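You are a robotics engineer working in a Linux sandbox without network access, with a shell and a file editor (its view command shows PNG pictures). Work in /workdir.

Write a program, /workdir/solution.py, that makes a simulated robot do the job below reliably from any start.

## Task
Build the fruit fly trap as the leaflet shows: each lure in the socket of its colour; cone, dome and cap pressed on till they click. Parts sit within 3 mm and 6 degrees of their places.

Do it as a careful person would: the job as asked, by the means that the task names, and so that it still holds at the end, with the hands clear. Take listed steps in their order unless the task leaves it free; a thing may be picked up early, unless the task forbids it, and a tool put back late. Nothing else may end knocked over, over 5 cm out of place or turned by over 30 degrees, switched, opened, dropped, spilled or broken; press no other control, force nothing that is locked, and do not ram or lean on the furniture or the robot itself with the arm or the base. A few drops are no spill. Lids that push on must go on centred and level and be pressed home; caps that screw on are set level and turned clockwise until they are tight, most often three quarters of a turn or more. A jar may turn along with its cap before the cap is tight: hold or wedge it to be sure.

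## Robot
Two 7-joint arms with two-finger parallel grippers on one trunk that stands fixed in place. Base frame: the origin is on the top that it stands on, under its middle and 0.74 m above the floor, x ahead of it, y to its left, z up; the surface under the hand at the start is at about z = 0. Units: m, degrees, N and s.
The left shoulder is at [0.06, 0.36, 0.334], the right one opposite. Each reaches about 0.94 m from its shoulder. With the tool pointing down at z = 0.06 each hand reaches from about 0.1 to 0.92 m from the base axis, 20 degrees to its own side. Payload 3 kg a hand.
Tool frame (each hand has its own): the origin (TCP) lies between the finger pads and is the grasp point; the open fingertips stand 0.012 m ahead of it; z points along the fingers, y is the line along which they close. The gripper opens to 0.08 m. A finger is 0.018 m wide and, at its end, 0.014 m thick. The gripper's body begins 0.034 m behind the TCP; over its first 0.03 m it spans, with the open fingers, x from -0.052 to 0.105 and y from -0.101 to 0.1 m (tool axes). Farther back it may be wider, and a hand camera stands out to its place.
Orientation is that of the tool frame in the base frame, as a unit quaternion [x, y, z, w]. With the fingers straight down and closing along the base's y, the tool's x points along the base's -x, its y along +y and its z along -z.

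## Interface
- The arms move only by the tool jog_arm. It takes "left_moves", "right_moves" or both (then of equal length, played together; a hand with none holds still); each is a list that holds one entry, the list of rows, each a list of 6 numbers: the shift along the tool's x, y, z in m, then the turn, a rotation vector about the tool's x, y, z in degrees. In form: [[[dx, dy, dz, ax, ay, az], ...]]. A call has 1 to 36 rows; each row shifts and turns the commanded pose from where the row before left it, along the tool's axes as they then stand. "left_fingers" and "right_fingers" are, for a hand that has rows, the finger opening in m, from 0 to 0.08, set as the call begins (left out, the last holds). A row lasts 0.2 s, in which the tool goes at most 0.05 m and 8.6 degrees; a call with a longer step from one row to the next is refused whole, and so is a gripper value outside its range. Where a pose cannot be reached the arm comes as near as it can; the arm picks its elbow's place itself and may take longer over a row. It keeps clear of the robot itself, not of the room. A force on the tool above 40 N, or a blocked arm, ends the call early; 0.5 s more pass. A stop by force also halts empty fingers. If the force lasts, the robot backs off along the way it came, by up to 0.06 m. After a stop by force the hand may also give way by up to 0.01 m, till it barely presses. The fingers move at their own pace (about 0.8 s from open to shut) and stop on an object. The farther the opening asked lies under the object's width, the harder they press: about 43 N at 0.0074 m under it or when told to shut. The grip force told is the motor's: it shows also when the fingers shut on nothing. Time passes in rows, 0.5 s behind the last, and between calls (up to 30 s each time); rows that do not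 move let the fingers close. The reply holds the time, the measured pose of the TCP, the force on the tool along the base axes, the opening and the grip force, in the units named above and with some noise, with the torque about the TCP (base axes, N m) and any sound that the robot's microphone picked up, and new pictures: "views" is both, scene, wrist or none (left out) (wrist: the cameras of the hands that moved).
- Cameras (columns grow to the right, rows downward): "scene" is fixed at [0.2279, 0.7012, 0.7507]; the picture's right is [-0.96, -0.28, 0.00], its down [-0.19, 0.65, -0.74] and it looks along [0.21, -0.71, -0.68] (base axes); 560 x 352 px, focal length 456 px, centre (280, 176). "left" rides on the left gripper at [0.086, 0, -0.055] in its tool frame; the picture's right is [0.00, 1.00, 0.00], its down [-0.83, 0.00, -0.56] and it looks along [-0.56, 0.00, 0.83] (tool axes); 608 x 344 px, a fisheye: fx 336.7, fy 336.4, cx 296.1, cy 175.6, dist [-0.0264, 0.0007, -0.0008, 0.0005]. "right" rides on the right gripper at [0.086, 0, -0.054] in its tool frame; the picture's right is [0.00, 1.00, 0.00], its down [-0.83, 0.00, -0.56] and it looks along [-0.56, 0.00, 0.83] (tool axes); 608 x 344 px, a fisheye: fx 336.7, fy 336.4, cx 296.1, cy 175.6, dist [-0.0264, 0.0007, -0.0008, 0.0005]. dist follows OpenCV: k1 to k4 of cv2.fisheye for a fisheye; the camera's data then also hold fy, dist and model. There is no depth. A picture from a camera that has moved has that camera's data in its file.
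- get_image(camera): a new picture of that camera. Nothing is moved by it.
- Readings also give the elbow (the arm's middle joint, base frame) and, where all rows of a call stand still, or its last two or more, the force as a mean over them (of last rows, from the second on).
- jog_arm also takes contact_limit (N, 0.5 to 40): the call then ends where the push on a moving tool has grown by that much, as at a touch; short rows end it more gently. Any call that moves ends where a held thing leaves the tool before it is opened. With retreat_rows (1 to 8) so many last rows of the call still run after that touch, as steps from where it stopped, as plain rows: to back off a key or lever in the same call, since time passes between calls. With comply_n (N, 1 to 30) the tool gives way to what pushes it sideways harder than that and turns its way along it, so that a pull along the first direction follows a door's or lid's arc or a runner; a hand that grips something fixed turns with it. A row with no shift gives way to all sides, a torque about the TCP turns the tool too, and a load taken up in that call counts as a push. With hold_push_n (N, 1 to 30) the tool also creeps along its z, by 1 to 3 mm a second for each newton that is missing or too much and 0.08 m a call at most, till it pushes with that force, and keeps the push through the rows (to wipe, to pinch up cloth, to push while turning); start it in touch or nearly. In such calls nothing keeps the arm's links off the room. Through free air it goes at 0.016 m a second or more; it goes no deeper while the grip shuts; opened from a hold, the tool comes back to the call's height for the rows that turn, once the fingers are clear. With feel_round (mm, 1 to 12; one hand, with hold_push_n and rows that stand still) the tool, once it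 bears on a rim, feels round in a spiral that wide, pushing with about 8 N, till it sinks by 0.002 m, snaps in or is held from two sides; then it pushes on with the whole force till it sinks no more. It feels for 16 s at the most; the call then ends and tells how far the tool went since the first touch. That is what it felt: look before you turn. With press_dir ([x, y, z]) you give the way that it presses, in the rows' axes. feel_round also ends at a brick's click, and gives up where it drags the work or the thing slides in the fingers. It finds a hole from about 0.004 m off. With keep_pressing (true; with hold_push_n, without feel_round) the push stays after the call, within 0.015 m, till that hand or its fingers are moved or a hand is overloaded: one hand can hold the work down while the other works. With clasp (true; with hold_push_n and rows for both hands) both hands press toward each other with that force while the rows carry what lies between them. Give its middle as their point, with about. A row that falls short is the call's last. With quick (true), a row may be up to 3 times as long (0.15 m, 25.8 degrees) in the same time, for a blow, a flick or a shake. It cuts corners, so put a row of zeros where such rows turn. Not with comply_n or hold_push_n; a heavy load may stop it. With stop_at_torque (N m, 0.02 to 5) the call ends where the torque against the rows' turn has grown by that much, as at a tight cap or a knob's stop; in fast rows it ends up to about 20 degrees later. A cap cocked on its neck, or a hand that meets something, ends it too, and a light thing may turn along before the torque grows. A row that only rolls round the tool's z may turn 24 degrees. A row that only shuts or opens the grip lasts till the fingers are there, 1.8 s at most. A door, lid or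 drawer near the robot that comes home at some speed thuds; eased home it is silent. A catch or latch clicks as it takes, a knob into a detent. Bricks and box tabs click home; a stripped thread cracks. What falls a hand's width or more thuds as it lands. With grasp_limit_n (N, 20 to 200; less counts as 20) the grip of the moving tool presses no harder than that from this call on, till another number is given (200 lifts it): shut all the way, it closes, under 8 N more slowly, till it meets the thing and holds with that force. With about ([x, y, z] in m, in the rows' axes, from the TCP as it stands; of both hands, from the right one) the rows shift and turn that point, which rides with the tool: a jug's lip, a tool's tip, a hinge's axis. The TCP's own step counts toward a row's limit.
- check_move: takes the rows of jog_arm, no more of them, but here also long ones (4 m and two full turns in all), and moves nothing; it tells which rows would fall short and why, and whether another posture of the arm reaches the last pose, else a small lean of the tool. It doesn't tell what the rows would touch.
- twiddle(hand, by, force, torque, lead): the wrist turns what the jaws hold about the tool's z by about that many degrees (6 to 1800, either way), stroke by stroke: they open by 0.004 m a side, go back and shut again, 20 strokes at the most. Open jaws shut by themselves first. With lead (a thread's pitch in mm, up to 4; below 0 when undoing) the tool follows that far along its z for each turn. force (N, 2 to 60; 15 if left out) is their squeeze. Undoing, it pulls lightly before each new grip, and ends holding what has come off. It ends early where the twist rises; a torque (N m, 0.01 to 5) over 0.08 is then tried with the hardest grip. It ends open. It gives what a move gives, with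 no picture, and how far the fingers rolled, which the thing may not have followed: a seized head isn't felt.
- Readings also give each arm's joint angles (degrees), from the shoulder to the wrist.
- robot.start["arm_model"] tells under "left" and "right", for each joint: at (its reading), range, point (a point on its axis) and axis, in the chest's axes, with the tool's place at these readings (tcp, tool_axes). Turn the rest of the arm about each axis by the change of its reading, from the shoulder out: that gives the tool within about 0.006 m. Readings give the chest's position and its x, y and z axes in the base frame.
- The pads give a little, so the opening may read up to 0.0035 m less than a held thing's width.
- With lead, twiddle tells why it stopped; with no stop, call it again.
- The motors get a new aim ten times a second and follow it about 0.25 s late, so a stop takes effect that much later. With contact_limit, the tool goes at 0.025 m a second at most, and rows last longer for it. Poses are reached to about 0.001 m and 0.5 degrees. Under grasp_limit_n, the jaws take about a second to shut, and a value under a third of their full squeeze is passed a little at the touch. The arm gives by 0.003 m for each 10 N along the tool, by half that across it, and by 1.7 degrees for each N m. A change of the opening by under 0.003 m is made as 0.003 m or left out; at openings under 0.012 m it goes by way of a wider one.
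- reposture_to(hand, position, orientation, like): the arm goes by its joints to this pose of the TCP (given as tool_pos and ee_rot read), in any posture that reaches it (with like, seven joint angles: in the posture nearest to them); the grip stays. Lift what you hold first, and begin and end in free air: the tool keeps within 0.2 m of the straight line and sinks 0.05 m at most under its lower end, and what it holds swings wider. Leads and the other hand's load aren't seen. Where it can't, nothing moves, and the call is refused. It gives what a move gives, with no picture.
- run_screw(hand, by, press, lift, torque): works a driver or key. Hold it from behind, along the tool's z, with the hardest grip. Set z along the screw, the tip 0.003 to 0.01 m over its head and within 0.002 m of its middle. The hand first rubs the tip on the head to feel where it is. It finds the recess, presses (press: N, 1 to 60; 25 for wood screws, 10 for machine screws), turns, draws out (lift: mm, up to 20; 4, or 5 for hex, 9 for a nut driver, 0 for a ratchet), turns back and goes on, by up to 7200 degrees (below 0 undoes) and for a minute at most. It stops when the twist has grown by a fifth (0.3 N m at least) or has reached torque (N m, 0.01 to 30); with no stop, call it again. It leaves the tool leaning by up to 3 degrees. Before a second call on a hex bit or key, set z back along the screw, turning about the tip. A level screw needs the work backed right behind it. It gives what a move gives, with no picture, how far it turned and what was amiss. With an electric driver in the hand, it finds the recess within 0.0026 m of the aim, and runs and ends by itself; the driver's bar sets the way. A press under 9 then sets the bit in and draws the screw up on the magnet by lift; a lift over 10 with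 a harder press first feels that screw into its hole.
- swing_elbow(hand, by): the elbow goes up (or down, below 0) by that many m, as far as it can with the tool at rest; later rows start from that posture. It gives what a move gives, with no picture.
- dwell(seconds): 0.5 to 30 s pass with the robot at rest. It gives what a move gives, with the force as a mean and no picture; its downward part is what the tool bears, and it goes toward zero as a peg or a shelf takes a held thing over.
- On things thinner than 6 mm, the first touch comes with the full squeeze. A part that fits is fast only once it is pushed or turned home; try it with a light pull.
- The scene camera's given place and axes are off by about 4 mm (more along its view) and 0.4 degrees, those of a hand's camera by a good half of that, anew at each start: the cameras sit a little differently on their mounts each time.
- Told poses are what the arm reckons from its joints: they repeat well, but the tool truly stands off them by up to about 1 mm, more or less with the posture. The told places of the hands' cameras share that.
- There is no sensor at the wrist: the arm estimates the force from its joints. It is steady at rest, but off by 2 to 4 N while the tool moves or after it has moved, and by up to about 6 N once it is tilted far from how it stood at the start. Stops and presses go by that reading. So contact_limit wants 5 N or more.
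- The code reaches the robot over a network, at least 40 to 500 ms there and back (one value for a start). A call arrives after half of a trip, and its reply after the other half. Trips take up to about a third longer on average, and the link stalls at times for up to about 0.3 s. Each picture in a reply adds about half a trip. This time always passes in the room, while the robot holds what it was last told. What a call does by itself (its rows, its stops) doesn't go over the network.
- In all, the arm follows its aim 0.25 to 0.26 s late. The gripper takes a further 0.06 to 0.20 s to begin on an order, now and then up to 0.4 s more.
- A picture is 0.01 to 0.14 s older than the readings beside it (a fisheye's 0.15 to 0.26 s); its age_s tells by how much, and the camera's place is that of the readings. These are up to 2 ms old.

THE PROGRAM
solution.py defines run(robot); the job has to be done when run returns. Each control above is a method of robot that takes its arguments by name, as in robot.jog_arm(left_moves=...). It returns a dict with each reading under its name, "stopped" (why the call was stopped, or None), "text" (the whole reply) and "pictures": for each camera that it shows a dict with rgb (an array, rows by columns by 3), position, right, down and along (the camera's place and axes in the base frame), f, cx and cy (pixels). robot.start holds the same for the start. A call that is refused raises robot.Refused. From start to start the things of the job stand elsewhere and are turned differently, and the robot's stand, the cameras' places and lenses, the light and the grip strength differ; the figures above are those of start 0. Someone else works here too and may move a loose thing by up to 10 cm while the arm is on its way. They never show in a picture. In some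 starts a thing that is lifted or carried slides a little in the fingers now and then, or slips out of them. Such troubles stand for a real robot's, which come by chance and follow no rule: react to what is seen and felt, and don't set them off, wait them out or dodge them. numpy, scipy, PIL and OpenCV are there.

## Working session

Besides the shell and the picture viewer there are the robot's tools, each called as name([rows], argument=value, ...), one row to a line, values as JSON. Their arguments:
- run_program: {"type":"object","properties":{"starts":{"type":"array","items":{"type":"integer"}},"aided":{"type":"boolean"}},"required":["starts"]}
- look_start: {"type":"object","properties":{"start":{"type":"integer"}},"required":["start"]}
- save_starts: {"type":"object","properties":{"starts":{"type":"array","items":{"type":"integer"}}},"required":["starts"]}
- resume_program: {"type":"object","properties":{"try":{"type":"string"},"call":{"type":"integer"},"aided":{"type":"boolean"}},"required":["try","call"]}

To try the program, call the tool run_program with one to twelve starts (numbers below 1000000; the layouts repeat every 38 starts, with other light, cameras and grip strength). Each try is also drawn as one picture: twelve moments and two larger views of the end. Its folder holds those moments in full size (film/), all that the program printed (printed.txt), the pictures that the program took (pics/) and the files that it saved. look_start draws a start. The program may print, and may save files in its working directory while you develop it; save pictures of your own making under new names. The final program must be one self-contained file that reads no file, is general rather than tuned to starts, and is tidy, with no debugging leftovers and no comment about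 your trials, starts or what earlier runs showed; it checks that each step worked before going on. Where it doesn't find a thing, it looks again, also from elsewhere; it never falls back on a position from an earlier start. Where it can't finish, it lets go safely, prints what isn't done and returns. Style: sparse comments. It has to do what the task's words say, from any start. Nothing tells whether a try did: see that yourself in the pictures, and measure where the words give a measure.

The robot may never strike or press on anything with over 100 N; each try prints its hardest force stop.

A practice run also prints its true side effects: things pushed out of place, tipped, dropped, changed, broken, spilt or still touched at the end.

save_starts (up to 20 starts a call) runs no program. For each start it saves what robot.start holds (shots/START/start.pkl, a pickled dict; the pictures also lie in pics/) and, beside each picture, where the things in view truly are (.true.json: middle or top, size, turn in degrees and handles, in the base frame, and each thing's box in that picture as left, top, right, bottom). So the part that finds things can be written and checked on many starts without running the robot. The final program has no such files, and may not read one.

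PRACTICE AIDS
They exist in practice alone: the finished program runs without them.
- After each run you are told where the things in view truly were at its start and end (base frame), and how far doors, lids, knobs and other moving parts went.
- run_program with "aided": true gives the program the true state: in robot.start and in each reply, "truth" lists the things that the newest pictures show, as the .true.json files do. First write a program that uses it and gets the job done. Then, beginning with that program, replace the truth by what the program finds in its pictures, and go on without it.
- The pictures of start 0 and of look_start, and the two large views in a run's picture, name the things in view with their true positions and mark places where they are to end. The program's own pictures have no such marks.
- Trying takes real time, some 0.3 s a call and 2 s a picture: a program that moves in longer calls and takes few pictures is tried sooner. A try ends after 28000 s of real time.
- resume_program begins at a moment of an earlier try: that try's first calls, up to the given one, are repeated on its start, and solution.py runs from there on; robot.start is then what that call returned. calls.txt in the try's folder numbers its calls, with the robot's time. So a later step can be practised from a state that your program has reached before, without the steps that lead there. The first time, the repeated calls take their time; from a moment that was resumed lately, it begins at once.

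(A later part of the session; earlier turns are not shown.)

```bash
cd /workdir && cat src/e_view.py src/f_fit.py
```

```text
# ---------------------------------------------------------------- pictures

WOOD = np.array([130.0, 90.0, 60.0])
# Red and blue (as shares, less the green share) and log brightness against the table: mean, spread.
SHADES = {
    "wood": ((.137, -.102, -.1), (.024, .022, .6)),
    "yellow": ((.16, -.31, -.2), (.05, .06, .7)),
    "black": ((.04, -.025, -1.0), (.025, .025, .4)),
    "pale": ((.046, -.038, .4), (.026, .024, .4)),
    "green": ((-.18, -.2, -.5), (.07, .06, .8)),
    "pink": ((.22, .015, 0), (.035, .03, .6)),
    "red": ((.48, -.058, -.5), (.09, .035, .6)),
    "blue": ((-.07, .18, -.45), (.04, .06, .6)),
}
NEUTRAL = ("black", "pale", "other")
CIRCLE = np.array([(np.cos(a), np.sin(a), 0) for a in np.linspace(0, 2 * np.pi, 16, endpoint=False)])
CORNERS = np.array([(x, y, z) for x in (-1, 0, 1) for y in np.linspace(-1, 1, 5) for z in (-1, 0, 1)])


def shades(rgb):
    total = rgb.sum(-1) + 12
    return np.stack([(rgb[..., 0] - rgb[..., 1]) / total, (rgb[..., 2] - rgb[..., 1]) / total,
                     np.log(total / (WOOD.sum() + 12))], -1)


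def balanced(rgb):
    """The picture scaled so that the table has its standard colour."""
    pixels = rgb[::4, ::4].reshape(-1, 3)
    tint = shades(pixels)[:, :2]
    centre = np.array(SHADES["wood"][0][:2])
    for reach in (.06, .04, .025, .025):
        wood = norm(tint - centre) < reach
        if wood.mean() < .02:
            return rgb
        centre = np.median(tint[wood], 0)
    return rgb * (WOOD / np.median(pixels[wood], 0)).astype(np.float32)


def box_points(centre, half, R):
    return centre + (CORNERS * half) @ R.T


def part_points(name, pose):
    """Convex clouds that together wrap a part."""
    ring = CIRCLE @ frame_about(pose.axis).T
    return [np.vstack([pose.at(bottom) + outer * ring, pose.at(top) + outer * ring])
            for _, outer, bottom, top in BULK[name]]


def finger_points(p, R, opening):
    tip = [(x, y, z) for x in (-.0095, .0095) for y in (-.0005, .016) for z in (.0125, -.007)]
    stem = [(x, y, z) for x in (-.011, .011) for y, z in ((.008, -.006), (.016, -.002), (.029, -.024), (.008, -.04),
                                                          (.029, -.04))]
    return [p + ((np.array(cloud) + [0, opening / 2, 0]) * [1, side, 1]) @ R.T
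            for cloud in (tip, stem) for side in (-1, 1)]


class View:
    """One picture from a hand's camera, sorted into colours."""

    def __init__(self, picture, mount, spheres, fingers):
        axes = np.column_stack([picture[key] for key in ("right", "down", "along")])
        self.told = np.array(picture["position"]), Rotation.from_matrix(axes).as_matrix()
        self.mount = mount
        self.remount()
        self.focal, self.centre = np.array([picture["f"], picture["fy"]]), np.array([picture["cx"], picture["cy"]])
        self.lens = np.r_[picture["dist"][::-1], 1]
        self.rgb = balanced(cv2.GaussianBlur(picture["rgb"].astype(np.float32), (0, 0), .7))
        self.size = np.array(self.rgb.shape[1::-1])
        shade = shades(self.rgb)
        likeness = {colour: (1 + (((shade - np.float32(mean)) / np.float32(spread)) ** 2).sum(-1) / 6) ** -4.5
                    for colour, (mean, spread) in SHADES.items()}
        total = sum(likeness.values()) + 3e-4
        self.maps = {colour: like / total for colour, like in likeness.items()}
        self.maps["other"] = 1 - self.maps["wood"]
        self.maps["light"] = shade[..., 2].copy()
        self.maps["dark"] = np.maximum(np.clip(-1.5 - 2 * shade[..., 2], 0, 1), self.maps["black"])
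        red, green, blue = cv2.split(self.rgb)
        self.maps.update({BOWL: (green - blue) / 40, RED: (red - green) / 55, BLUE: (blue - red) / 45, WHITE: blue / 80})
        self.depth = np.full(self.rgb.shape[:2], 9, np.float32)
        centres, radii = spheres
        across = [CIRCLE @ frame_about(ray).T for ray in unit(centres - self.p)]
        self.draw([c + (r + .008) * ring for c, r, ring in zip(centres, radii, across)] + fingers
                  + [box_points(centre, half + .006, R) for centre, half, R in FIXED_BOXES])
        self.robot_depth = self.depth.copy()

    def remount(self):
        p, R = self.told
        self.p, self.R = p + R @ self.mount[:3], R @ Rotation.from_rotvec(self.mount[3:]).as_matrix()

    def project(self, X):
        c = (X - self.p) @ self.R
        side = np.maximum(np.hypot(c[..., 0], c[..., 1]), 1e-9)
        angle = np.minimum(np.arctan2(side, c[..., 2]), 1.6)
        radius = angle * np.polyval(self.lens, angle ** 2)
        return c[..., :2] * (radius / side)[..., None] * self.focal + self.centre

    def draw(self, clouds):
        for cloud in clouds:
            if ((cloud - self.p) @ self.R[:, 2]).min() < .01:
                continue
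            hull = cv2.convexHull(self.project(cloud).round().astype(np.int32))
            layer = cv2.fillConvexPoly(np.full_like(self.depth, 9), hull, float(norm(cloud.mean(0) - self.p)))
            np.minimum(self.depth, layer, out=self.depth)

    def shade(self, clouds):
        """Marks what these things, and the robot, hide."""
        self.remount()
        self.depth = self.robot_depth.copy()
        self.draw(clouds)

    def read(self, image, uv, order=cv2.INTER_LINEAR):
        grid = uv.reshape(-1, uv.shape[-2], 2).astype(np.float32)
        return cv2.remap(image, grid, None, order, borderMode=cv2.BORDER_REPLICATE).reshape(
            uv.shape[:-1] + image.shape[2:])

    def find(self, X, colour):
        """Pixels of the points X, and whether the picture can tell their colour."""
        uv = self.project(X)
        distance = norm(X - self.p)
        clear = self.read(self.depth, uv, cv2.INTER_NEAREST) > (8 if colour in NEUTRAL else distance - .01)
        return uv, clear & (distance < .8) & ((uv > 1) & (uv < self.size - 2)).all(-1)


def vote(views, colour, X):
    """Mean of a map at the points X over the views that show them."""
    total, count = np.zeros(X.shape[:-1]), 0.3
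    for view in views:
        uv, clear = view.find(X, colour)
        total += clear * view.read(view.maps[colour], uv)
        count = count + clear
    return total / count


# ---------------------------------------------------------------- fitting parts to pictures

SOCKET_RING = (.01015, .0232)
BOWL_RIM = (.0608, .0467)
MOUNT_PLAY = np.array([.0015, .0015, .002, .003, .003, .003])
# The twists (shift, turn), each one spread long, by which a fit may move a part.
ON_TABLE = np.diag([.01, .01, 0, 0, 0, .2])
ANYWHERE = np.diag([.005, .005, .005, .1, .1, .1])


def silhouette(name, pose, eye):
    """Points on the part's outer contour as seen from the eye, and the way out of it at each."""
    frame, outline = frame_about(pose.axis), OUTLINE[name]
    c = frame.T @ (eye - pose.foot)
    off_axis = max(np.hypot(c[0], c[1]), 1e-6)
    corners = np.vstack([outline[0] * [0, 1], outline, outline[-1] * [0, 1]])
    sides = np.diff(corners, axis=0)
    normals = unit(sides[:, ::-1] * [1, -1])
    gap = .0015 + outline[:, 0].max() / 25
    around = np.linspace(-np.pi, np.pi, int(2 * np.pi * outline[:, 0].max() / gap), endpoint=False)
    bias = dot(normals, [0, c[2]] - corners[:-1])
    facing = normals[:, :1] * off_axis * np.cos(around) + bias[:, None] > 0
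    rims, steps = np.nonzero(facing[:-1] != facing[1:])
    marks = [(*outline[i], around[j], 0, 0, 1, *(normals[i] + normals[i + 1]))
             for i, j in zip(rims, steps) if j % round(outline[:, 0].max() / outline[i, 0]) == 0]
    for i in range(1, len(outline)):
        if abs(bias[i]) < abs(normals[i, 0]) * off_axis:
            angle, count = np.arccos(-bias[i] / (normals[i, 0] * off_axis)), int(norm(sides[i]) / gap)
            marks += [(*(corners[i] + sides[i] * (k + .5) / count), sign * angle, *sides[i], 0, *normals[i])
                      for k in range(count) for sign in (-1, 1)]
    r, z, angle, along_r, along_z, along_rim, out_r, out_z = np.array(marks).T[..., None]
    angle = angle + np.arctan2(c[1], c[0])
    radial = np.hstack([np.cos(angle), np.sin(angle), 0 * angle])
    X = r * radial + z * UP
    ray = unit(X - c)
    out = unit(np.cross(ray, along_r * radial + along_z * UP + along_rim * np.cross(UP, radial)))
    out *= np.sign(dot(out, out_r * radial + out_z * UP))[:, None]
    line = (X + .0004 * out)[:, None] + ray[:, None] * (np.linspace(-1, 1, 61) ** 3 * 2 * outline.max())[:, None]
    outer = (norm(line[..., :2]) > np.interp(line[..., 2], outline[:, 1], outline[:, 0], 0, 0)).all(1)
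    return pose.foot + X[outer] @ frame.T, out[outer] @ frame.T


def ring_points(centre, axis, radius, eye):
    angle = np.linspace(0, 2 * np.pi, 30 + int(radius * 700), endpoint=False)
    radial = np.column_stack([np.cos(angle), np.sin(angle), 0 * angle]) @ frame_about(axis).T
    X = centre + radius * radial
    return X, unit(np.cross(X - eye, np.cross(axis, radial)))


def shifted(rows, by):
    return np.take(rows, np.clip(np.arange(rows.shape[1]) + by, 0, rows.shape[1] - 1), 1)


def search_lines(view, X, out, colour, reach, ring_width=None):
    """Looks across the contour (or ring) at each point: pixels to the match, whether it shows, whether found."""
    pixel = norm(X - view.p) / view.focal[0]
    steps = np.arange(-reach - 5, reach + 6)
    uv, clear = view.find(X[:, None] + (pixel[:, None] * steps)[..., None] * out[:, None],
                          colour if ring_width is None else None)
    value = view.read(view.maps["dark" if colour == "black" else colour], uv)
    if ring_width is None:
        fall = sum(shifted(value, -k) - shifted(value, k) for k in (2, 3, 4)) / 3
        rgb = np.log(view.read(view.rgb, uv) + 40)
        peak = norm(shifted(rgb, 1) - shifted(rgb, -1))
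        strength = np.minimum(fall, 1)
    else:
        half = int(np.clip(np.median(ring_width / pixel) * .6 + 2, 2, 6))
        peak = gaussian_filter1d(value, half * .45, axis=1)
        strength = value - np.maximum(shifted(value, half), shifted(value, -half))
    usable = clear & shifted(clear, 2) & shifted(clear, -2) & (np.abs(steps) <= reach)
    merit = usable * (strength > .25) * np.sqrt(np.abs(strength)) * np.abs(peak) / (1 + (steps / reach) ** 2)
    rows, best = np.arange(len(X)), np.clip(merit.argmax(1), 1, len(steps) - 2)
    before, top, after = (peak[rows, best + k] for k in (-1, 0, 1))
    fine = np.clip((after - before) / (2 * np.maximum(2 * top - before - after, 1e-6)), -1, 1)
    return steps[best] + fine, usable[:, reach + 5], merit[rows, best] > 0


def match(view, name, pose, reach):
    """Model points, their normals, the pixels to their match, whether they have one, and how much they count."""
    features = [(*silhouette(name, pose, view.p), COLOUR[name], None)]
    if name == BOWL and reach < 8:
        features += [(*ring_points(socket(pose, lure) + SOCKET_RING[1] * pose.axis, pose.axis, SOCKET_RING[0], view.p),
                      lure, .003) for lure in LURES]
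    if name in (BOWL, TRAP) and reach < 8:
        features.append((*ring_points(pose.at(BOWL_RIM[1]), pose.axis, BOWL_RIM[0], view.p), BOWL, .0025))
    found = []
    for X, out, colour, ring_width in features:
        offset, shows, hit = search_lines(view, X, out, colour, reach, ring_width)
        counts = np.where(shows, 1.0, .1) if ring_width is None else shows * hit * 1.0
        found.append((X, out, offset, shows & hit, counts))
    return [np.concatenate(column) for column in zip(*found)]


@dataclass
class Fit:
    pose: Pose
    score: float  # share of the visible contour that the pictures bear out


def moved(pose, twist, pivot):
    R = Rotation.from_rotvec(twist[3:]).as_matrix()
    return Pose(pivot + twist[:3] + R @ (pose.foot - pivot), R @ pose.axis, pose.yaw + np.degrees(twist[5]))


def pull_on(view, name, pose, pivot, reach):
    """Weighted equations for a twist of the part and of the camera, and the quality of each match."""
    X, out, offset, hit, counts = match(view, name, pose, reach)
    scale = (view.focal[0] / norm(X - view.p))[:, None]
    part = np.hstack([out, np.cross(X - pivot, out)]) * scale
    camera = -np.hstack([out @ view.R, np.cross(X - view.p, out) @ view.R]) * scale
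    weight = hit / (1 + (offset / (reach / 4)) ** 2) / 1.5
    return part * weight[:, None], camera * weight[:, None], offset * weight, np.column_stack(
        [hit / (1 + (offset / 2) ** 2), counts])


def refine(views, name, start, freedom=ON_TABLE, pivot=None, reaches=(14, 10, 7, 5, 4, 4)):
    """Moves the part until its contour lies on the edges in the pictures."""
    pivot = middle(name, start) if pivot is None else pivot
    pose, amount, quality = start, np.zeros(6), []
    for reach in reaches:
        J, _, miss, quality = map(np.concatenate, zip(*(pull_on(view, name, pose, pivot, reach) for view in views)))
        J = J @ freedom.T
        amount += np.linalg.solve(J.T @ J + np.eye(6), J.T @ miss - amount)
        pose = moved(start, amount @ freedom, pivot)
    borne_out, points = quality.sum(0)
    return Fit(pose, borne_out / (points + 5))


def calibrate(views, parts, shade, rounds=4):
    """Finds how the cameras sit on their mounts, from several views of the same parts."""
    mounts = list({id(view.mount): view.mount for view in views}.values())
    spread = np.concatenate([np.diag(ON_TABLE)] * len(parts) + [MOUNT_PLAY] * len(mounts))
    for reach in np.linspace(8, 4, rounds).astype(int):
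        H, g = np.eye(len(spread)), -np.r_[np.zeros(6 * len(parts)), np.concatenate([m / MOUNT_PLAY for m in mounts])]
        for i, (name, pose) in enumerate(parts.items()):
            for view in shade(views, name):
                part, camera, miss, _ = pull_on(view, name, pose, middle(name, pose), reach)
                j = len(parts) + [mount is view.mount for mount in mounts].index(True)
                slots = np.r_[6 * i:6 * i + 6, 6 * j:6 * j + 6]
                J = np.hstack([part, camera]) * spread[slots]
                H[np.ix_(slots, slots)] += J.T @ J
                g[slots] += J.T @ miss
        steps = (np.linalg.solve(H, g) * spread).reshape(-1, 6)
        for (name, pose), step in zip(list(parts.items()), steps):
            parts[name] = moved(pose, step, middle(name, pose))
        for mount, step in zip(mounts, steps[len(parts):]):
            mount += step
    return parts


# ---------------------------------------------------------------- searching

TABLE = (-.12, .74, -.8, .84)
LEAFLET_HALF_WIDTH, LEAFLET_LEAN, RACK_HEIGHT = .21, 35, .024


def grid(area, step, height=0.0):
    x, y = np.meshgrid(np.arange(area[0], area[1], step), np.arange(area[2], area[3], step), indexing="ij")
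    return np.stack([x, y, np.full_like(x, height)], -1)


def square(spot, reach):
    return spot[0] - reach, spot[0] + reach, spot[1] - reach, spot[1] + reach


def peaks(points, score, apart, least, most):
    found, score = [], score.copy()
    while len(found) < most and score.max() > least:
        found.append(points[np.unravel_index(score.argmax(), score.shape)])
        score[norm(points - found[-1]) < apart] = 0
    return found


def best_views(views, spot, most=5):
    showing = [view for view in views if view.find((spot + .02 * CIRCLE[::4])[None], None)[1].any()]
    return sorted(showing, key=lambda view: norm(view.p - spot))[:most]


def core_points(name, pose):
    outline = OUTLINE[name]
    heights = np.linspace(.1, .9, 4) * outline[-1, 1]
    ring = CIRCLE[::4] @ frame_about(pose.axis).T
    return np.vstack([pose.at(z) + .75 * np.interp(z, outline[:, 1], outline[:, 0]) * ring for z in heights])


def bowl_turn(views, bowl):
    yaws = np.arange(0, 360, 5.0)
    rings = {lure: np.array([socket(replace(bowl, yaw=yaw), lure) for yaw in yaws])[:, None]
             + SOCKET_RING[0] * CIRCLE + SOCKET_RING[1] * UP for lure in LURES}
    return yaws[sum(vote(views, COLOUR[lure], rings[lure]).mean(1) for lure in LURES).argmax()]


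def seek(views, name, area=TABLE):
    """The best fit of the part anywhere in the area, in any way that it can rest."""
    radius, height = OUTLINE[name].max(0)
    step = max(.004, radius / 5)
    points = grid(area, step, min(radius, height / 2))
    votes = vote(views, COLOUR[name], points)
    blobs = gaussian_filter(votes, .5 * radius / step) - gaussian_filter(votes, 2 * radius / step + 2)
    blobs *= np.minimum(1, gaussian_filter(vote(views, "wood", points), 2 * radius / step + 2) / .35) ** 2
    best = Fit(resting(name, (0, 0)), 0.0)
    for spot in peaks(points, blobs, 2 * radius + .02, max(.1, blobs.max() * .4), 4):
        near, guesses = best_views(views, spot), []
        if not near:
            continue
        shifts = grid(square((0, 0), .025 + height / (1 + len(near))), step * .8).reshape(-1, 3)
        for lean in LEANS[name]:
            for heading in np.arange(0, 360, 22.5) if lean % 180 else [0]:
                pose = resting(name, spot, lean, heading)
                cover = vote(near, COLOUR[name], core_points(name, pose) + shifts[:, None]).mean(1)
                pose.foot += shifts[cover > cover.max() - .02].mean(0)
                guesses.append((cover.max() + (lean == 0), pose))
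        for _, pose in sorted(guesses, key=lambda guess: -guess[0])[:6]:
            if name == BOWL:
                pose = refine(near, name, pose, reaches=(24, 16, 10, 8)).pose
                pose.yaw = bowl_turn(near, pose)
            fit = refine(near, name, pose)
            best = max(best, fit, key=lambda f: f.score + .03 * f.pose.axis[2])
        if best.score > .75:
            break
    return best


def find_leaflet(views):
    """Boxes for the leaflet's stand, found by its pale foot edge and the bare table before and beside it."""
    step = .005
    points = grid(TABLE, step, .004)
    pale, wood = vote(views, "pale", points) ** 3, vote(views, "wood", points)
    offsets = grid(square((0, 0), .2501), step)
    best = (0.0, None, None)
    for heading in np.arange(-45, 46, 1.5):
        back, along, _ = np.moveaxis(offsets @ turn(UP, heading), -1, 0)
        width = np.abs(along) - LEAFLET_HALF_WIDTH
        strips = [(pale, (back > 0) & (back < .025) & (width < 0)), (wood, (back < 0) & (back > -.025) & (width < 0)),
                  (1 - pale, (back > 0) & (back < .015) & (width > 0) & (width < .025))]
        score = np.prod([cv2.filter2D(votes, -1, strip / strip.sum()) for votes, strip in strips], 0)
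        spot = np.unravel_index(score.argmax(), score.shape)
        best = max(best, (score[spot], points[spot] * [1, 1, 0], heading), key=lambda b: b[0])
    score, foot, heading = best
    if score < .1:
        return []
    flat = turn(UP, heading)
    face = flat @ turn([0, 1, 0], LEAFLET_LEAN)
    return [box(foot + face @ [.012, 0, .161], [.015, LEAFLET_HALF_WIDTH + .004, .166], face),
            box(foot + flat @ [.1, 0, 0], [.1, LEAFLET_HALF_WIDTH + .006, .004], flat),
            box(foot + flat @ [.15, 0, .045], [.05, LEAFLET_HALF_WIDTH + .004, .045], flat),
            box(foot + flat @ [.175, 0, .11], [.025, LEAFLET_HALF_WIDTH + .004, .11], flat)]


def find_racks(views, parts):
    """Boxes for the wooden blocks on the table: a dark hole in a top that is lighter than the table."""
    step = .003
    points = grid((.05, .7, -.7, .75), step, RACK_HEIGHT)
    light, wood = (vote(views, colour, points) for colour in ("light", "wood"))
    offsets = grid(square((0, 0), .0361), step)
    radius, forward = norm(offsets), np.abs(offsets[..., 0])
    hole, top, table = radius < .006, (radius > .0125) & (radius < .019), (forward > .027) & (radius < .036)
    hole, top, table, wooden = (cv2.filter2D(votes, -1, zone / zone.sum())
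                                for votes, zone in ((light, hole), (light, top), (light, table), (wood, top)))
    score = np.minimum((top - hole) / 3, top - table) * (wooden > .7)
    for name, pose in parts.items():
        score[norm((points - middle(name, pose))[..., :2]) < OUTLINE[name][:, 0].max() + .012] = 0
    return [box(spot * [1, 1, .5], half) for spot in peaks(points, score, .035, .1, 6)
            for half in ([.023, .026, RACK_HEIGHT / 2 + .002], [.013, .045, .002])]
```

```bash
cd /workdir && cat dev/lib.py dev/load.py dev/data.py dev/exp5.py dev/tsurvey.py dev/truth.py
```

```text
import glob,sys,os
os.chdir('/workdir'); sys.path.insert(0,'/workdir/dev')
exec('\n'.join(open(f).read() for f in sorted(glob.glob('/workdir/src/*.py'))))
exec(open('/workdir/dev/lib.py').read())
from data import *
def rd_q(r,h): return np.radians(READING_SIGN*np.array(r[h+'_joint angles'])+READING_ZERO)
def rd_pose(r,h): return np.array(r[h+'_tool_pos']), Rotation.from_quat(r[h+'_ee_rot']).as_matrix()
FEET=np.array([(0.06,s*.36,z,r) for s in (-1,1) for z,r in ((.03,.074),(.1,.062))]+[(0,0,.03,.05),(0,0,.07,.05)]+[(*POST.at(t),.02) for t in np.arange(0,.5,.025)])
def mkview(pic,r,h,mount):
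    o='left' if h=='right' else 'right'; C,Rr=robot_spheres(o,rd_q(r,o),.08)
    own=LINK_OF<=4
    sph=(np.vstack([C,link_centres(h,rd_q(r,h))[0][own],FEET[:,:3]]),np.r_[Rr,LINK_BALLS[own,3],FEET[:,3]])
    return View(pic,mount,sph,finger_points(*rd_pose(r,h),r[h+'_grip_width']))
def load_survey(f):
    D,T=survey(f); M={h:np.zeros(6) for h in HANDS}
    return [mkview(d['pic'],d['read'],d['cam'],M[d['cam']]) for d in D if d['cam']!='scene'],T,M
def load_shot(f,mount=None):
    d=pickle.load(open(f,'rb')); r=d['read']; h=min(HANDS,key=lambda h:norm(d['pic']['position']-np.array(r[h+'_tool_pos'])))
    return mkview(d['pic'],r,h,np.zeros(6) if mount is None else mount[h]),{NAMES.get(t['name']):t for t in r.get('truth') or []},h,r
PAL=dict(wood=(40,70,110),yellow=(0,255,255),black=(255,0,160),pale=(255,255,255),green=(0,255,0),pink=(200,120,255),red=(0,0,255),blue=(255,80,0))
def classim(v):
    im=sum(v.maps[c][...,None]*np.array(PAL[c]) for c in PAL); im[v.depth<8]*=.5; return im.astype(np.uint8)
def sheet(ims,cols,out='/tmp/m1.png',sc=1):
    ims=[cv2.resize(i,None,fx=sc,fy=sc,interpolation=cv2.INTER_AREA) for i in ims]
    while len(ims)%cols: ims.append(ims[0]*0)
    cv2.imwrite(out,np.vstack([np.hstack(ims[i:i+cols]) for i in range(0,len(ims),cols)]))
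def tpose(t):
    return Pose(np.array(t['centre'])-UP*t['size'][2]/2,yaw=t['yaw'])
def overlay(v,name,pose,reach=4,zoom=3,half=None):
    X,out,off,hit,cn=match(v,name,pose,reach); X,out,off,hit=(a[cn>.5] for a in (X,out,off,hit)); c=v.project(middle(name,pose)); uv=v.project(X)
    if half is None: half=int(np.abs(uv-c).max()+12) if len(uv) else 40
    z=300/(2*half); A=np.array([[z,0,150-z*c[0]],[0,z,150-z*c[1]]]); im=cv2.warpAffine(np.clip(v.rgb[:,:,::-1]*1.3,0,255).astype(np.uint8),A,(300,300),flags=cv2.INTER_CUBIC)
    px=norm(X-v.p)/v.focal[0]; uv2=v.project(X+(px*off)[:,None]*out)
    for a,b,h in zip(uv,uv2,hit):
        a=(a-c)*z+150; b=(b-c)*z+150
        if h: cv2.line(im,tuple(a.round().astype(int)),tuple(b.round().astype(int)),(0,0,255),1)
        cv2.circle(im,tuple(a.round().astype(int)),1,(255,255,0) if h else (255,0,255),-1)
    return im[::-1,::-1].copy()
def shader(parts):
    def shade(views,name):
        near=best_views(views,middle(name,parts[name]),8)
        for v in near: v.shade([c for n,p in parts.items() if n!=name and not(n==BOWL and norm(p.foot-parts[name].foot)<.07) for c in part_points(n,p)])
        return near
    return shade
PARTS=(BOWL,DOME,CAP,CAGE,CONE,WICK,RED,WHITE,BLUE)
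import pickle,glob,numpy as np
NAMES = {'trap bowl':'bowl','black entry cone':'cone','clear dome':'dome','green wick cage':'cage','pink wick':'wick','green hanger cap':'cap','red lure':'red lure','white lure':'white lure','blue lure':'blue lure','leaflet':'leaflet'}
def survey(path):
    D=pickle.load(open(path,'rb')); T={}
    for d in D:
        for t in d['read'].get('truth') or []: T[NAMES.get(t['name'],t['name'])]=t
    return D,T
import pickle
exec_base = None
SURVEY=[(.30,-.16,.34,-70,-10),(.30,-.56,.34,-60,-12),(.37,-.36,.34,0,-8),(.32,-.06,.34,0,-8),(.36,-.1,.34,170,-10),(.40,-.36,.34,-170,-10),(.34,-.56,.34,130,-10)]
class X:
    def __init__(s, robot):
        s.r=robot; s.last=robot.start; s.rng=np.random.default_rng(0)
    def q(s,h): return np.radians(READING_SIGN*np.array(s.last[h+'_joint angles'])+READING_ZERO)
    def pose(s,h): return np.array(s.last[h+'_tool_pos']), Rotation.from_quat(s.last[h+'_ee_rot']).as_matrix()
    def obs(s,h):
        o='left' if h=='right' else 'right'
        return Obstacles({}, [box([.62,0,.13],[.22,.8,.14]),box([.4,0,.06],[.5,.8,.06])], robot_spheres(o,s.q(o),.08))
    def travel(s,h,q):
        route=find_route(h,s.obs(h),s.q(h),q,.08,None,s.rng)
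        if route is None: print('NO ROUTE',h); return
        for w in route:
            p,R=tool_pose(h,w); t=s.last['time']
            try: s.last=s.r.reposture_to(hand=h,position=p[0].tolist(),orientation=Rotation.from_matrix(R[0]).as_quat().tolist(),like=((np.degrees(w)-READING_ZERO)*READING_SIGN).tolist())
            except s.r.Refused as e: print('REFUSED',h,p[0].round(2),e); continue
            if s.last['stopped'] or np.abs(np.degrees(s.q(h)-w)).max()>8: print(' hop',h,p[0].round(3),'dt %.1f'%(s.last['time']-t),'qerr',np.degrees(s.q(h)-w).round(),s.last['stopped'] or '')
def run(robot):
    x=X(robot); out=[]
    rise={h:max(0,.36-x.pose(h)[0][2]) for h in HANDS}
    x.last=robot.jog_arm(**{h+'_moves':[[[0,0,-rise[h]/4,0,0,0]]*4] for h in HANDS})
    for h in HANDS: x.travel(h,PARKED)
    r=robot.get_image(camera='scene'); out.append(dict(cam='scene',pic=r['pictures']['scene'],read={**{k:v for k,v in x.last.items() if k!='pictures'},'truth':r.get('truth')}))
    for h in HANDS:
        for px,py,pz,yaw,pitch in SURVEY:
            m=MIRROR[h]; Q,c=best_postures(h,x.obs(h),(np.array([px,py,pz])*m)[None],hand_down(yaw*m[1],pitch)[None],x.q(h)[None])
            x.travel(h,Q[0]); x.last=robot.jog_arm(**{h+'_moves':[[[0.]*6]]},views='wrist')
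            out.append(dict(cam=h,pic=x.last['pictures'][h],read={k:v for k,v in x.last.items() if k!='pictures'}))
        x.travel(h,PARKED)
    pickle.dump(out,open('survey.pkl','wb')); print('t',x.last['time'])
exec(open('/workdir/dev/load.py').read())
import time
for f in sorted(glob.glob('runs/008_*/survey.pkl')):
    V,T,M=load_survey(f); t=time.time(); L=find_leaflet(V); c,h,R=L[0]; foot=c-R@[.012,0,.161]; hd=np.degrees(np.arctan2(-R[0,1],R[1,1]))
    tl=T['leaflet']; e=turn(UP,tl['yaw']+90).T@(foot-np.array(tl['centre']))
    P={}; S={}
    for n in (BOWL,DOME,CAP,CAGE,WICK,RED,BLUE,CONE,WHITE):
        for v in V: v.shade([box_points(*b) for b in L]+[c for m,p in P.items() for c in part_points(m,p)])
        ft=seek(V,n); P[n]=ft.pose; S[n]=ft.score
        if n==BLUE: P=calibrate(V,P,shader(P),4)
    P=calibrate(V,P,shader(P),2); S={n:refine(shader(P)(V,n),n,P[n],reaches=(4,)).score for n in P}
    print(f[9:16],(e[:2]*1000).round(),(hd-tl['yaw']-90).round(1),'%.0fs'%(time.time()-t),' '.join('%s %.2f %.1f%s'%(n[:4],S[n],norm((middle(n,P[n])-T[n]['centre'])[:2])*1000,'' if P[n].axis[2]>.99 else ' TILT') for n in P),'yaw %.1f'%((P[BOWL].yaw-T[BOWL]['yaw']+180)%360-180))
import json,pickle,numpy as np
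def truth(s):
    T={}
    for c in ['scene','left','right']:
        for t in json.load(open(f'/workdir/shots/{s}/pics/000_{c}.true.json'))['things']: T.setdefault(t['name'],t)
    return T
def start(s): return pickle.load(open(f'/workdir/shots/{s}/start.pkl','rb'))
```

```bash
cd /workdir && cat dev/exp3.py; cat shots/0/pics/000_scene.true.json | head -80; ls shots/0 shots/0/pics
```

```text
import pickle
NAMES = {'trap bowl':BOWL,'black entry cone':CONE,'clear dome':DOME,'green wick cage':CAGE,'pink wick':WICK,'green hanger cap':CAP,RED:RED,WHITE:WHITE,BLUE:BLUE}
def leaflet_boxes(c, yaw):
    Rz = turn(UP, yaw+90); out=[]
    R = Rz @ turn([0,1,0], 35)
    foot = np.array([c[0],c[1],0]) + Rz @ [-.0965,0,0]
    return [box(foot + R @ [.03,0,.16], [.032,.212,.165], R), box(foot+Rz@[.1,0,0],[.1,.212,.01],Rz)]
class X:
    def __init__(s, robot):
        s.r=robot; s.last=robot.start; s.parts={}; s.boxes=[]; s.open={h:.08 for h in HANDS}; s.load={h:None for h in HANDS}; s.rng=np.random.default_rng(0); s.T={}; s.n=0
        s.absorb(robot.start)
    def absorb(s, r):
        for t in r.get('truth',[]):
            c=np.array(t['centre'])
            if t['name']=='leaflet': s.boxes=leaflet_boxes(c,t['yaw'])
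            else:
                n=NAMES[t['name']]; s.T[n]=t; s.parts[n]=Pose(c-UP*t['size'][2]/2, yaw=t['yaw'])
    def q(s,h): return np.radians(READING_SIGN*np.array(s.last[h+'_joint angles'])+READING_ZERO)
    def pose(s,h): return np.array(s.last[h+'_tool_pos']), Rotation.from_quat(s.last[h+'_ee_rot']).as_matrix()
    def obs(s,h,skip=()):
        o='left' if h=='right' else 'right'
        return Obstacles({n:p for n,p in s.parts.items() if n not in skip}, s.boxes, robot_spheres(o,s.q(o),.08))
    def travel(s,h,q,skip=()):
        route=find_route(h,s.obs(h,skip),s.q(h),q,s.open[h],s.load[h],s.rng)
        for w in route:
            p,R=tool_pose(h,w); t=s.last['time']
            s.last=s.r.reposture_to(hand=h,position=p[0].tolist(),orientation=Rotation.from_matrix(R[0]).as_quat().tolist(),like=((np.degrees(w)-READING_ZERO)*READING_SIGN).tolist())
            print(' hop',h,p[0].round(3),'dt %.1f'%(s.last['time']-t),'qerr',np.degrees(s.q(h)-w).round(),s.last['stopped'] or '')
    def jog(s,h,p,R=None,step=.02,still=0,fingers=None,**kw):
        p0,R0=s.pose(h); R=R0 if R is None else R
        rv=Rotation.from_matrix(R0.T@R).as_rotvec(); n=int(max(1,np.ceil(norm(p-p0)/step),np.ceil(np.degrees(norm(rv))/6)))
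        rows=[np.r_[(R0@Rotation.from_rotvec(rv*i/n).as_matrix()).T@(p-p0)/n,np.degrees(rv)/n].tolist() for i in range(n)]+[[0.]*6]*still
        return s.rows(h,rows,fingers,**kw)
    def rows(s,h,rows,fingers=None,**kw):
        if fingers is not None: kw[h+'_fingers']=fingers; s.open[h]=fingers
        s.last=s.r.jog_arm(**{h+'_moves':[rows]},**kw); s.absorb(s.last); return s.last
    def snap(s,h,tag):
        s.rows(h,[[0.]*6]*2,views='wrist')
        pickle.dump(dict(pic=s.last['pictures'][h],read={k:v for k,v in s.last.items() if k!='pictures'}),open(f'{tag}.pkl','wb'))
    def say(s,h,tag):
        r=s.last; extra=[l for l in r['text'].split('\n') if not l.startswith(('left_','right_','chest','time','left joints','right joints'))]
        print(tag,'t',r['time'],r[h+'_tool_pos'],'F',r[h+'_ft_force'],r.get(h+'_mean force',''),'w',r[h+'_grip_width'],r[h+'_finger_force'],extra)
    def options(s,h,p,opening,skip=(),load=None):
        yaw=np.arange(0,360,15.); R=hand_down(yaw); P=np.tile(p,(len(yaw),1)); ob=s.obs(h,skip)
        g=np.min([ob.hand_gap(P+d*UP,R,opening) for d in (0,.02,.05)],0)
        ch,c=posture_along(h,ob,P,R,[.04*UP,.08*UP]); c=c+gap_cost(g,.002,.02); i=c.argmin()
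        return c[i],R[i],ch[-1][i]
def run(robot):
    x=X(robot); x.travel('left',PARKED); x.travel('right',PARKED); x.absorb(robot.get_image(camera='scene'))
    G={CONE:.0135,DOME:.1,CAGE:.054,WICK:.057,CAP:.032,RED:.06,WHITE:.06,BLUE:.06}
    W={CONE:.038,DOME:.049,CAGE:.038,WICK:.02,CAP:.049,RED:.017,WHITE:.017,BLUE:.017}
    top={CONE:.045,DOME:.048,CAGE:.15,WICK:.165,CAP:.175,RED:.048,WHITE:.048,BLUE:.048}
    low={CONE:.03,DOME:.035,CAGE:.105,WICK:.108,CAP:.135,RED:.002,WHITE:.002,BLUE:.002}
    def target(n):
        b=x.parts[BOWL]; t=b.foot*[1,1,0]
        if n in LURES: t=t+turn(UP,b.yaw+SOCKET_ANGLE[n])@[SOCKET_CIRCLE,0,0]
        return t
    for n in [CONE,RED,WHITE,BLUE,DOME,CAGE,WICK,CAP]:
        print('=====',n); w=min(.08,W[n]+.028)
        o={h:(x.options(h,x.parts[n].at(G[n]),w),x.options(h,target(n)+UP*(low[n]+G[n]),W[n]+.01,skip=(n,))) for h in HANDS}
        h=min(HANDS,key=lambda h:o[h][0][0]+o[h][1][0]); print(h,{h:(o[h][0][0],o[h][1][0]) for h in HANDS})
        x.travel(h,o[h][0][2]); x.rows(h,[[0.]*6],w); x.snap(h,n+'_hover')
        c,R,q=x.options(h,x.parts[n].at(G[n]),w); x.travel(h,q); x.snap(h,n+'_hover2')
        q0=x.q(h); x.jog(h,x.parts[n].at(G[n]),R,contact_limit=10); print('q',np.degrees(q0).round(),np.degrees(x.q(h)).round()); x.say(h,'down')
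        x.rows(h,[[0.]*6]*5,0.0,grasp_limit_n=200 if n in (CONE,DOME,CAP) else 25); x.snap(h,n+'_grip'); x.say(h,'grip'); x.open[h]=W[n]
        p,R=x.pose(h); x.load[h]=load_spheres(n,x.parts[n].into_tool(p,R))
        x.jog(h,p+.09*UP); x.snap(h,n+'_lift'); print(x.T[n],x.pose(h)[0])
        c,R,q=x.options(h,target(n)+UP*(low[n]+G[n]),W[n]+.01,skip=(n,))
        x.travel(h,q,(n,)); x.snap(h,n+'_over'); print(x.T[n],x.pose(h)[0])
        x.jog(h,target(n)+UP*(top[n]+G[n]+.008),R); x.snap(h,n+'_near'); print(x.T[n],x.T[BOWL],x.pose(h)[0])
        x.jog(h,target(n)+UP*(low[n]+G[n]-.03),R,step=.004,contact_limit=7); x.say(h,'touch'); x.snap(h,n+'_touch'); x.say(h,' '); print(x.T[n])
        if n in (CONE,DOME,CAP):
            for i in range(14):
                x.rows(h,[[0,0,.0015,0,0,0]]+[[0.]*6]*2); x.say(h,'press')
                if x.last['stopped']: break
        else:
            x.rows(h,[[0.]*6]*10,hold_push_n=10); x.say(h,'push')
        x.snap(h,n+'_in'); x.say(h,'in'); print(x.T[n],x.T[BOWL])
        x.rows(h,[[0.]*6]*3,W[n]+.012); x.say(h,'open'); x.load[h]=None
        x.jog(h,x.pose(h)[0]+.08*UP); x.snap(h,n+'_done'); print(x.T[n],x.T[BOWL])
        x.travel(h,PARKED)
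{"time_s": 0.0, "things": [{"name": "trap bowl", "centre": [0.255, 0.109, 0.024], "size": [0.136, 0.136, 0.048], "yaw": 33.0, "tilt": 0, "foot_top_z": [0.0, 0.048], "box": [321, 216, 391, 280]}, {"name": "red lure", "centre": [0.134, 0.248, 0.032], "size": [0.017, 0.017, 0.064], "yaw": -21.0, "tilt": 0, "foot_top_z": [0.0, 0.064], "box": [404, 306, 421, 334]}, {"name": "white lure", "centre": [0.39, 0.163, 0.032], "size": [0.017, 0.017, 0.064], "yaw": 127.0, "tilt": 0, "foot_top_z": [0.0, 0.064], "box": [278, 237, 287, 263]}, {"name": "blue lure", "centre": [0.46, 0.259, 0.032], "size": [0.017, 0.017, 0.064], "yaw": -71.0, "tilt": 0, "foot_top_z": [0.0, 0.064], "box": [226, 268, 237, 295]}, {"name": "green wick cage", "centre": [0.173, -0.271, 0.027], "size": [0.038, 0.038, 0.054], "yaw": -40.0, "tilt": 0, "foot_top_z": [0.0, 0.054], "box": [404, 126, 422, 151]}, {"name": "pink wick", "centre": [0.292, -0.267, 0.03], "size": [0.02, 0.02, 0.06], "yaw": -176.0, "tilt": 0, "foot_top_z": [0.0, 0.06], "box": [360, 120, 370, 143]}, {"name": "black entry cone", "centre": [0.45, 0.074, 0.015], "size": [0.038, 0.038, 0.03], "yaw": 170.0, "tilt": 0, "foot_top_z": [0.0, 0.03], "box": [259, 209, 276, 228]}, {"name": "clear dome", "centre": [0.265, -0.1, 0.054], "size": [0.134, 0.134, 0.108], "yaw": -121.0, "tilt": 0, "foot_top_z": [0.0, 0.108], "box": [336, 144, 395, 205]}, {"name": "green hanger cap", "centre": [0.429, -0.105, 0.028], "size": [0.049, 0.049, 0.057], "yaw": -72.0, "tilt": 0, "foot_top_z": [0.0, 0.057], "box": [287, 152, 308, 178]}, {"name": "leaflet", "centre": [0.659, 0.142, 0.133], "size": [0.42, 0.193, 0.265], "yaw": -94.0, "tilt": 0, "foot_top_z": [0.0, 0.265], "box": [30, 71, 245, 321]}]}shots/0:
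pics
start.pkl

shots/0/pics:
000_left.json
000_left.png
000_left.true.json
000_right.json
000_right.png
000_right.true.json
000_scene.json
000_scene.png
000_scene.true.json
```

View /workdir/start0/pics/000_scene.png

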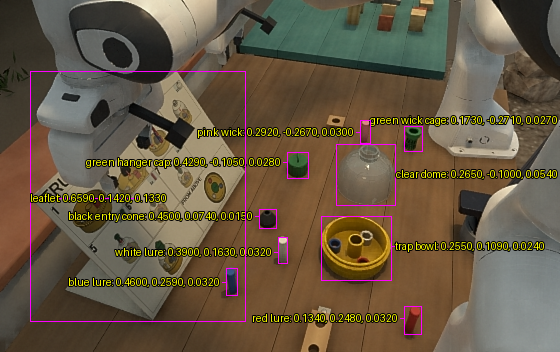

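```bash
cd /workdir && cut -c1-260 runs/007_start7/printed.txt | grep -v '^ hop' | head -120; ls runs/007_start7 runs/006_start7
```

```text
===== cage
right {'left': (np.float64(inf), np.float64(1.779634581581579)), 'right': (np.float64(0.6031662459094009), np.float64(1.7785646579506709))}
q [ -14.   -6.    3. -161.    0.  156.  244.] [ -13.   12.    1. -160.   -3.  171.  246.]
down t 254.8 [0.4262, -0.4341, 0.054] F [-0.6, 0.0, -0.1]  w 0.0661 0.0 ['stops so far: 2, the hardest at 45 N']
grip t 258.5 [0.4261, -0.4341, 0.054] F [-0.6, 0.1, 0.0] [-0.58, -0.1, -0.17] w 0.0372 25.0 ['stops so far: 2, the hardest at 45 N']
{'name': 'green wick cage', 'centre': [0.426, -0.434, 0.117], 'size': [0.038, 0.038, 0.054], 'yaw': -38.0, 'tilt': 0, 'foot_top_z': [0.09, 0.144]} [ 0.4258 -0.434   0.144 ]
{'name': 'green wick cage', 'centre': [0.468, -0.333, 0.027], 'size': [0.038, 0.038, 0.054], 'yaw': -59.0, 'tilt': 180, 'foot_top_z': [0.0, 0.054]} [ 0.4187 -0.2237  0.1889]
{'name': 'green wick cage', 'centre': [0.468, -0.333, 0.027], 'size': [0.038, 0.038, 0.054], 'yaw': -59.0, 'tilt': 180, 'foot_top_z': [0.0, 0.054]} {'name': 'trap bowl', 'centre': [0.236, -0.015, 0.024], 'size': [0.136, 0.136, 0.048], 'yaw': -170.0, 'tilt': 0,
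touch t 277.5 [0.2364, -0.0144, 0.1606] F [-2.9, -0.3, 0.7]  w 0.0 0.2 ['stops so far: 2, the hardest at 45 N', "stopped in row 15 (right hand): the force on the tool changed by as much as was asked; the commanded pose now lies on the row's line, as far along 
  t 278.5 [0.2362, -0.0154, 0.1606] F [-2.3, -0.3, 0.3] [-2.33, -0.42, 0.5] w 0.0 0.1 ['stops so far: 2, the hardest at 45 N']
{'name': 'green wick cage', 'centre': [0.468, -0.333, 0.027], 'size': [0.038, 0.038, 0.054], 'yaw': -59.0, 'tilt': 180, 'foot_top_z': [0.0, 0.054]}
push t 281.2 [0.2367, -0.0146, 0.1603] F [-3.9, -3.5, 11.0] [-3.59, -3.03, 9.67] w 0.0 0.0 ['stops so far: 2, the hardest at 45 N']
in t 282.2 [0.2368, -0.0145, 0.1603] F [-3.9, -3.6, 10.6] [-3.96, -3.48, 10.8] w 0.0 0.1 ['stops so far: 2, the hardest at 45 N']
{'name': 'green wick cage', 'centre': [0.468, -0.333, 0.027], 'size': [0.038, 0.038, 0.054], 'yaw': -59.0, 'tilt': 180, 'foot_top_z': [0.0, 0.054]} {'name': 'trap bowl', 'centre': [0.237, -0.015, 0.024], 'size': [0.136, 0.136, 0.048], 'yaw': -169.0, 'tilt': 0,
open t 284.4 [0.2368, -0.0146, 0.1598] F [-1.9, 0.4, -0.2] [-1.84, 0.12, 0.29] w 0.0505 0.0 ['stops so far: 2, the hardest at 45 N']
{'name': 'green wick cage', 'centre': [0.468, -0.333, 0.027], 'size': [0.038, 0.038, 0.054], 'yaw': -59.0, 'tilt': 180, 'foot_top_z': [0.0, 0.054]} {'name': 'trap bowl', 'centre': [0.234, -0.012, 0.024], 'size': [0.136, 0.136, 0.048], 'yaw': -169.0, 'tilt': 0,
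===== wick
left {'left': (np.float64(0.685455730537909), np.float64(0.16999766286019408)), 'right': (np.float64(7.453758551962738), np.float64(0.16573746809349546))}
q [  59.   20.   16. -124.   -9.  143.  126.] [  60.   31.   13. -123.  -14.  152.  129.]
down t 306.3 [0.2123, -0.1832, 0.0565] F [-0.7, 0.0, -0.6]  w 0.0483 0.1 ['stops so far: 2, the hardest at 45 N']
grip t 310.0 [0.2122, -0.1832, 0.0565] F [-0.7, 0.1, -0.7] [-0.73, 0.09, -0.6] w 0.0171 21.3 ['stops so far: 2, the hardest at 45 N']
{'name': 'pink wick', 'centre': [0.211, -0.183, 0.12], 'size': [0.02, 0.02, 0.06], 'yaw': 131.0, 'tilt': 1, 'foot_top_z': [0.09, 0.151]} [ 0.2111 -0.1833  0.1466]
{'name': 'pink wick', 'centre': [0.234, -0.013, 0.236], 'size': [0.02, 0.02, 0.06], 'yaw': -94.0, 'tilt': 1, 'foot_top_z': [0.206, 0.266]} [ 0.2337 -0.012   0.2622]
{'name': 'pink wick', 'centre': [0.234, -0.013, 0.204], 'size': [0.02, 0.02, 0.06], 'yaw': -94.0, 'tilt': 1, 'foot_top_z': [0.173, 0.234]} {'name': 'trap bowl', 'centre': [0.234, -0.012, 0.024], 'size': [0.136, 0.136, 0.048], 'yaw': -169.0, 'tilt': 0, 'foot_to
touch t 324.1 [0.2344, -0.0121, 0.1606] F [0.8, 0.0, 1.6]  w 0.0171 20.9 ['stops so far: 2, the hardest at 45 N', "stopped in row 19 (left hand): the force on the tool changed by as much as was asked; the commanded pose now lies on the row's line, as far along
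  t 325.2 [0.2344, -0.0122, 0.1606] F [1.1, 0.1, 1.1] [1.03, 0.04, 1.17] w 0.0171 21.1 ['stops so far: 2, the hardest at 45 N']
{'name': 'pink wick', 'centre': [0.234, -0.013, 0.134], 'size': [0.02, 0.02, 0.06], 'yaw': -94.0, 'tilt': 1, 'foot_top_z': [0.104, 0.165]}
push t 327.9 [0.2347, -0.0126, 0.1605] F [-1.3, 0.2, 10.1] [-0.78, 1.83, 9.45] w 0.0171 20.1 ['stops so far: 2, the hardest at 45 N']
in t 328.9 [0.2347, -0.0126, 0.1605] F [-1.4, 0.3, 10.0] [-1.36, 0.26, 10.04] w 0.0171 21.0 ['stops so far: 2, the hardest at 45 N']
{'name': 'pink wick', 'centre': [0.235, -0.013, 0.134], 'size': [0.02, 0.02, 0.06], 'yaw': -94.0, 'tilt': 1, 'foot_top_z': [0.104, 0.164]} {'name': 'trap bowl', 'centre': [0.235, -0.013, 0.024], 'size': [0.136, 0.136, 0.048], 'yaw': -169.0, 'tilt': 0, 'foot_to
open t 331.0 [0.2347, -0.0125, 0.1606] F [-0.9, -1.3, -0.1] [-0.53, -1.43, 0.2] w 0.0319 0.1 ['stops so far: 2, the hardest at 45 N']
{'name': 'pink wick', 'centre': [0.234, -0.014, 0.094], 'size': [0.02, 0.02, 0.06], 'yaw': -96.0, 'tilt': 0, 'foot_top_z': [0.064, 0.124]} {'name': 'trap bowl', 'centre': [0.235, -0.012, 0.024], 'size': [0.136, 0.136, 0.048], 'yaw': -169.0, 'tilt': 0, 'foot_to
===== cap
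left {'left': (np.float64(6.562790502698324), np.float64(0.17059783848171622)), 'right': (np.float64(8.32442422493405), np.float64(0.16621129377299332))}
q [ 32.  76.  70. -73. -70. 104. 159.] [ 34.  82.  66. -70. -74. 110. 159.]
down t 350.7 [0.2858, -0.3442, 0.0298] F [-1.5, 0.4, 0.5]  w 0.0771 0.2 ['stops so far: 2, the hardest at 45 N']
grip t 353.9 [0.286, -0.3441, 0.03] F [-1.5, 0.3, 0.7] [-1.47, 0.4, 0.64] w 0.0475 31.0 ['stops so far: 2, the hardest at 45 N']
{'name': 'green hanger cap', 'centre': [0.286, -0.344, 0.119], 'size': [0.049, 0.049, 0.057], 'yaw': 41.0, 'tilt': 0, 'foot_top_z': [0.09, 0.147]} [ 0.2858 -0.3436  0.12  ]
{'name': 'green hanger cap', 'centre': [0.235, -0.012, 0.258], 'size': [0.049, 0.049, 0.057], 'yaw': 166.0, 'tilt': 0, 'foot_top_z': [0.23, 0.287]} [ 0.2348 -0.0117  0.2597]
{'name': 'green hanger cap', 'centre': [0.235, -0.012, 0.212], 'size': [0.049, 0.049, 0.057], 'yaw': 166.0, 'tilt': 1, 'foot_top_z': [0.183, 0.241]} {'name': 'trap bowl', 'centre': [0.235, -0.012, 0.024], 'size': [0.136, 0.136, 0.048], 'yaw': -169.0, 'tilt': 0
touch t 370.0 [0.2355, -0.0124, 0.177] F [-0.8, -0.2, 0.4]  w 0.0471 29.7 ['stops so far: 2, the hardest at 45 N', "stopped in row 11 (left hand): the force on the tool changed by as much as was asked; the commanded pose now lies on the row's line, as far alon
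  t 371.0 [0.2355, -0.0125, 0.1772] F [-0.8, -0.2, -0.2] [-0.79, -0.15, -0.18] w 0.0471 29.8 ['stops so far: 2, the hardest at 45 N']
{'name': 'green hanger cap', 'centre': [0.236, -0.013, 0.176], 'size': [0.049, 0.049, 0.057], 'yaw': 166.0, 'tilt': 0, 'foot_top_z': [0.147, 0.204]}
press t 372.4 [0.2355, -0.0126, 0.1771] F [-1.9, 0.3, 2.6] [-1.53, 0.14, 2.47] w 0.0471 29.2 ['stops so far: 2, the hardest at 45 N']
press t 373.6 [0.2355, -0.0126, 0.177] F [-2.2, 0.9, 4.8] [-2.25, 0.9, 4.81] w 0.0471 30.0 ['stops so far: 2, the hardest at 45 N']
press t 374.8 [0.2354, -0.0126, 0.1767] F [-2.8, 2.2, 8.8] [-3.05, 2.46, 9.83] w 0.0471 29.8 ['stops so far: 2, the hardest at 45 N']
press t 376.1 [0.2357, -0.0127, 0.1764] F [-3.5, 3.2, 12.3] [-3.42, 3.19, 12.52] w 0.0471 29.3 ['stops so far: 2, the hardest at 45 N']
press t 377.3 [0.2359, -0.0128, 0.1759] F [-2.5, 3.2, 13.6] [-2.33, 3.22, 13.97] w 0.0471 29.4 ['stops so far: 2, the hardest at 45 N']
press t 378.5 [0.2362, -0.0127, 0.1753] F [-3.5, 4.4, 17.0] [-3.48, 4.22, 16.99] w 0.0471 29.5 ['stops so far: 2, the hardest at 45 N']
press t 379.8 [0.2354, -0.0129, 0.1693] F [-0.8, 1.6, 8.4] [-0.85, 1.25, 7.83] w 0.0471 29.2 ['heard: snap', 'stops so far: 2, the hardest at 45 N']
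press t 381.0 [0.2355, -0.0131, 0.1693] F [-2.5, 3.1, 12.3] [-2.54, 3.21, 12.4] w 0.0471 29.4 ['stops so far: 2, the hardest at 45 N']
press t 382.2 [0.2355, -0.013, 0.1693] F [-3.6, 1.5, 14.4] [-3.62, 1.41, 14.26] w 0.0471 29.4 ['stops so far: 2, the hardest at 45 N']
in t 383.2 [0.2355, -0.013, 0.1693] F [-3.5, 1.5, 14.2] [-3.54, 1.42, 14.25] w 0.0471 30.1 ['stops so far: 2, the hardest at 45 N']
{'name': 'green hanger cap', 'centre': [0.236, -0.013, 0.168], 'size': [0.049, 0.049, 0.057], 'yaw': 165.0, 'tilt': 0, 'foot_top_z': [0.14, 0.197]} {'name': 'trap bowl', 'centre': [0.235, -0.013, 0.024], 'size': [0.136, 0.136, 0.048], 'yaw': -169.0, 'tilt': 0,
open t 385.2 [0.2355, -0.013, 0.1694] F [-1.2, -0.6, 0.8] [-1.14, -0.55, 0.93] w 0.0612 0.0 ['stops so far: 2, the hardest at 45 N']
{'name': 'green hanger cap', 'centre': [0.236, -0.013, 0.168], 'size': [0.049, 0.049, 0.057], 'yaw': 166.0, 'tilt': 0, 'foot_top_z': [0.14, 0.196]} {'name': 'trap bowl', 'centre': [0.236, -0.013, 0.024], 'size': [0.136, 0.136, 0.048], 'yaw': -169.0, 'tilt': 0,
runs/006_start7:
blue lure_done.pkl
blue lure_grip.pkl
blue lure_hover.pkl
blue lure_hover2.pkl
blue lure_in.pkl
blue lure_lift.pkl
blue lure_near.pkl
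blue lure_over.pkl
blue lure_touch.pkl
calls.txt
cone_done.pkl
cone_grip.pkl
cone_hover.pkl
cone_hover2.pkl
cone_in.pkl
cone_lift.pkl
cone_near.pkl
cone_over.pkl
cone_touch.pkl
dome_done.pkl
dome_grip.pkl
dome_hover.pkl
dome_hover2.pkl
dome_in.pkl
dome_lift.pkl
dome_near.pkl
dome_over.pkl
dome_touch.pkl
film
film.png
pics
printed.txt
red lure_done.pkl
red lure_grip.pkl
red lure_hover.pkl
red lure_hover2.pkl
red lure_in.pkl
red lure_lift.pkl
red lure_near.pkl
red lure_over.pkl
red lure_touch.pkl
solution.py
white lure_done.pkl
white lure_grip.pkl
white lure_hover.pkl
white lure_hover2.pkl
white lure_in.pkl
white lure_lift.pkl
white lure_near.pkl
white lure_over.pkl
white lure_touch.pkl

runs/007_start7:
cage_done.pkl
cage_grip.pkl
cage_hover.pkl
cage_hover2.pkl
cage_in.pkl
cage_lift.pkl
cage_near.pkl
cage_over.pkl
cage_touch.pkl
calls.txt
cap_done.pkl
cap_grip.pkl
cap_hover.pkl
cap_hover2.pkl
cap_in.pkl
cap_lift.pkl
cap_near.pkl
cap_over.pkl
cap_touch.pkl
film
film.png
pics
printed.txt
solution.py
wick_done.pkl
wick_grip.pkl
wick_hover.pkl
wick_hover2.pkl
wick_in.pkl
wick_lift.pkl
wick_near.pkl
wick_over.pkl
wick_touch.pkl
```

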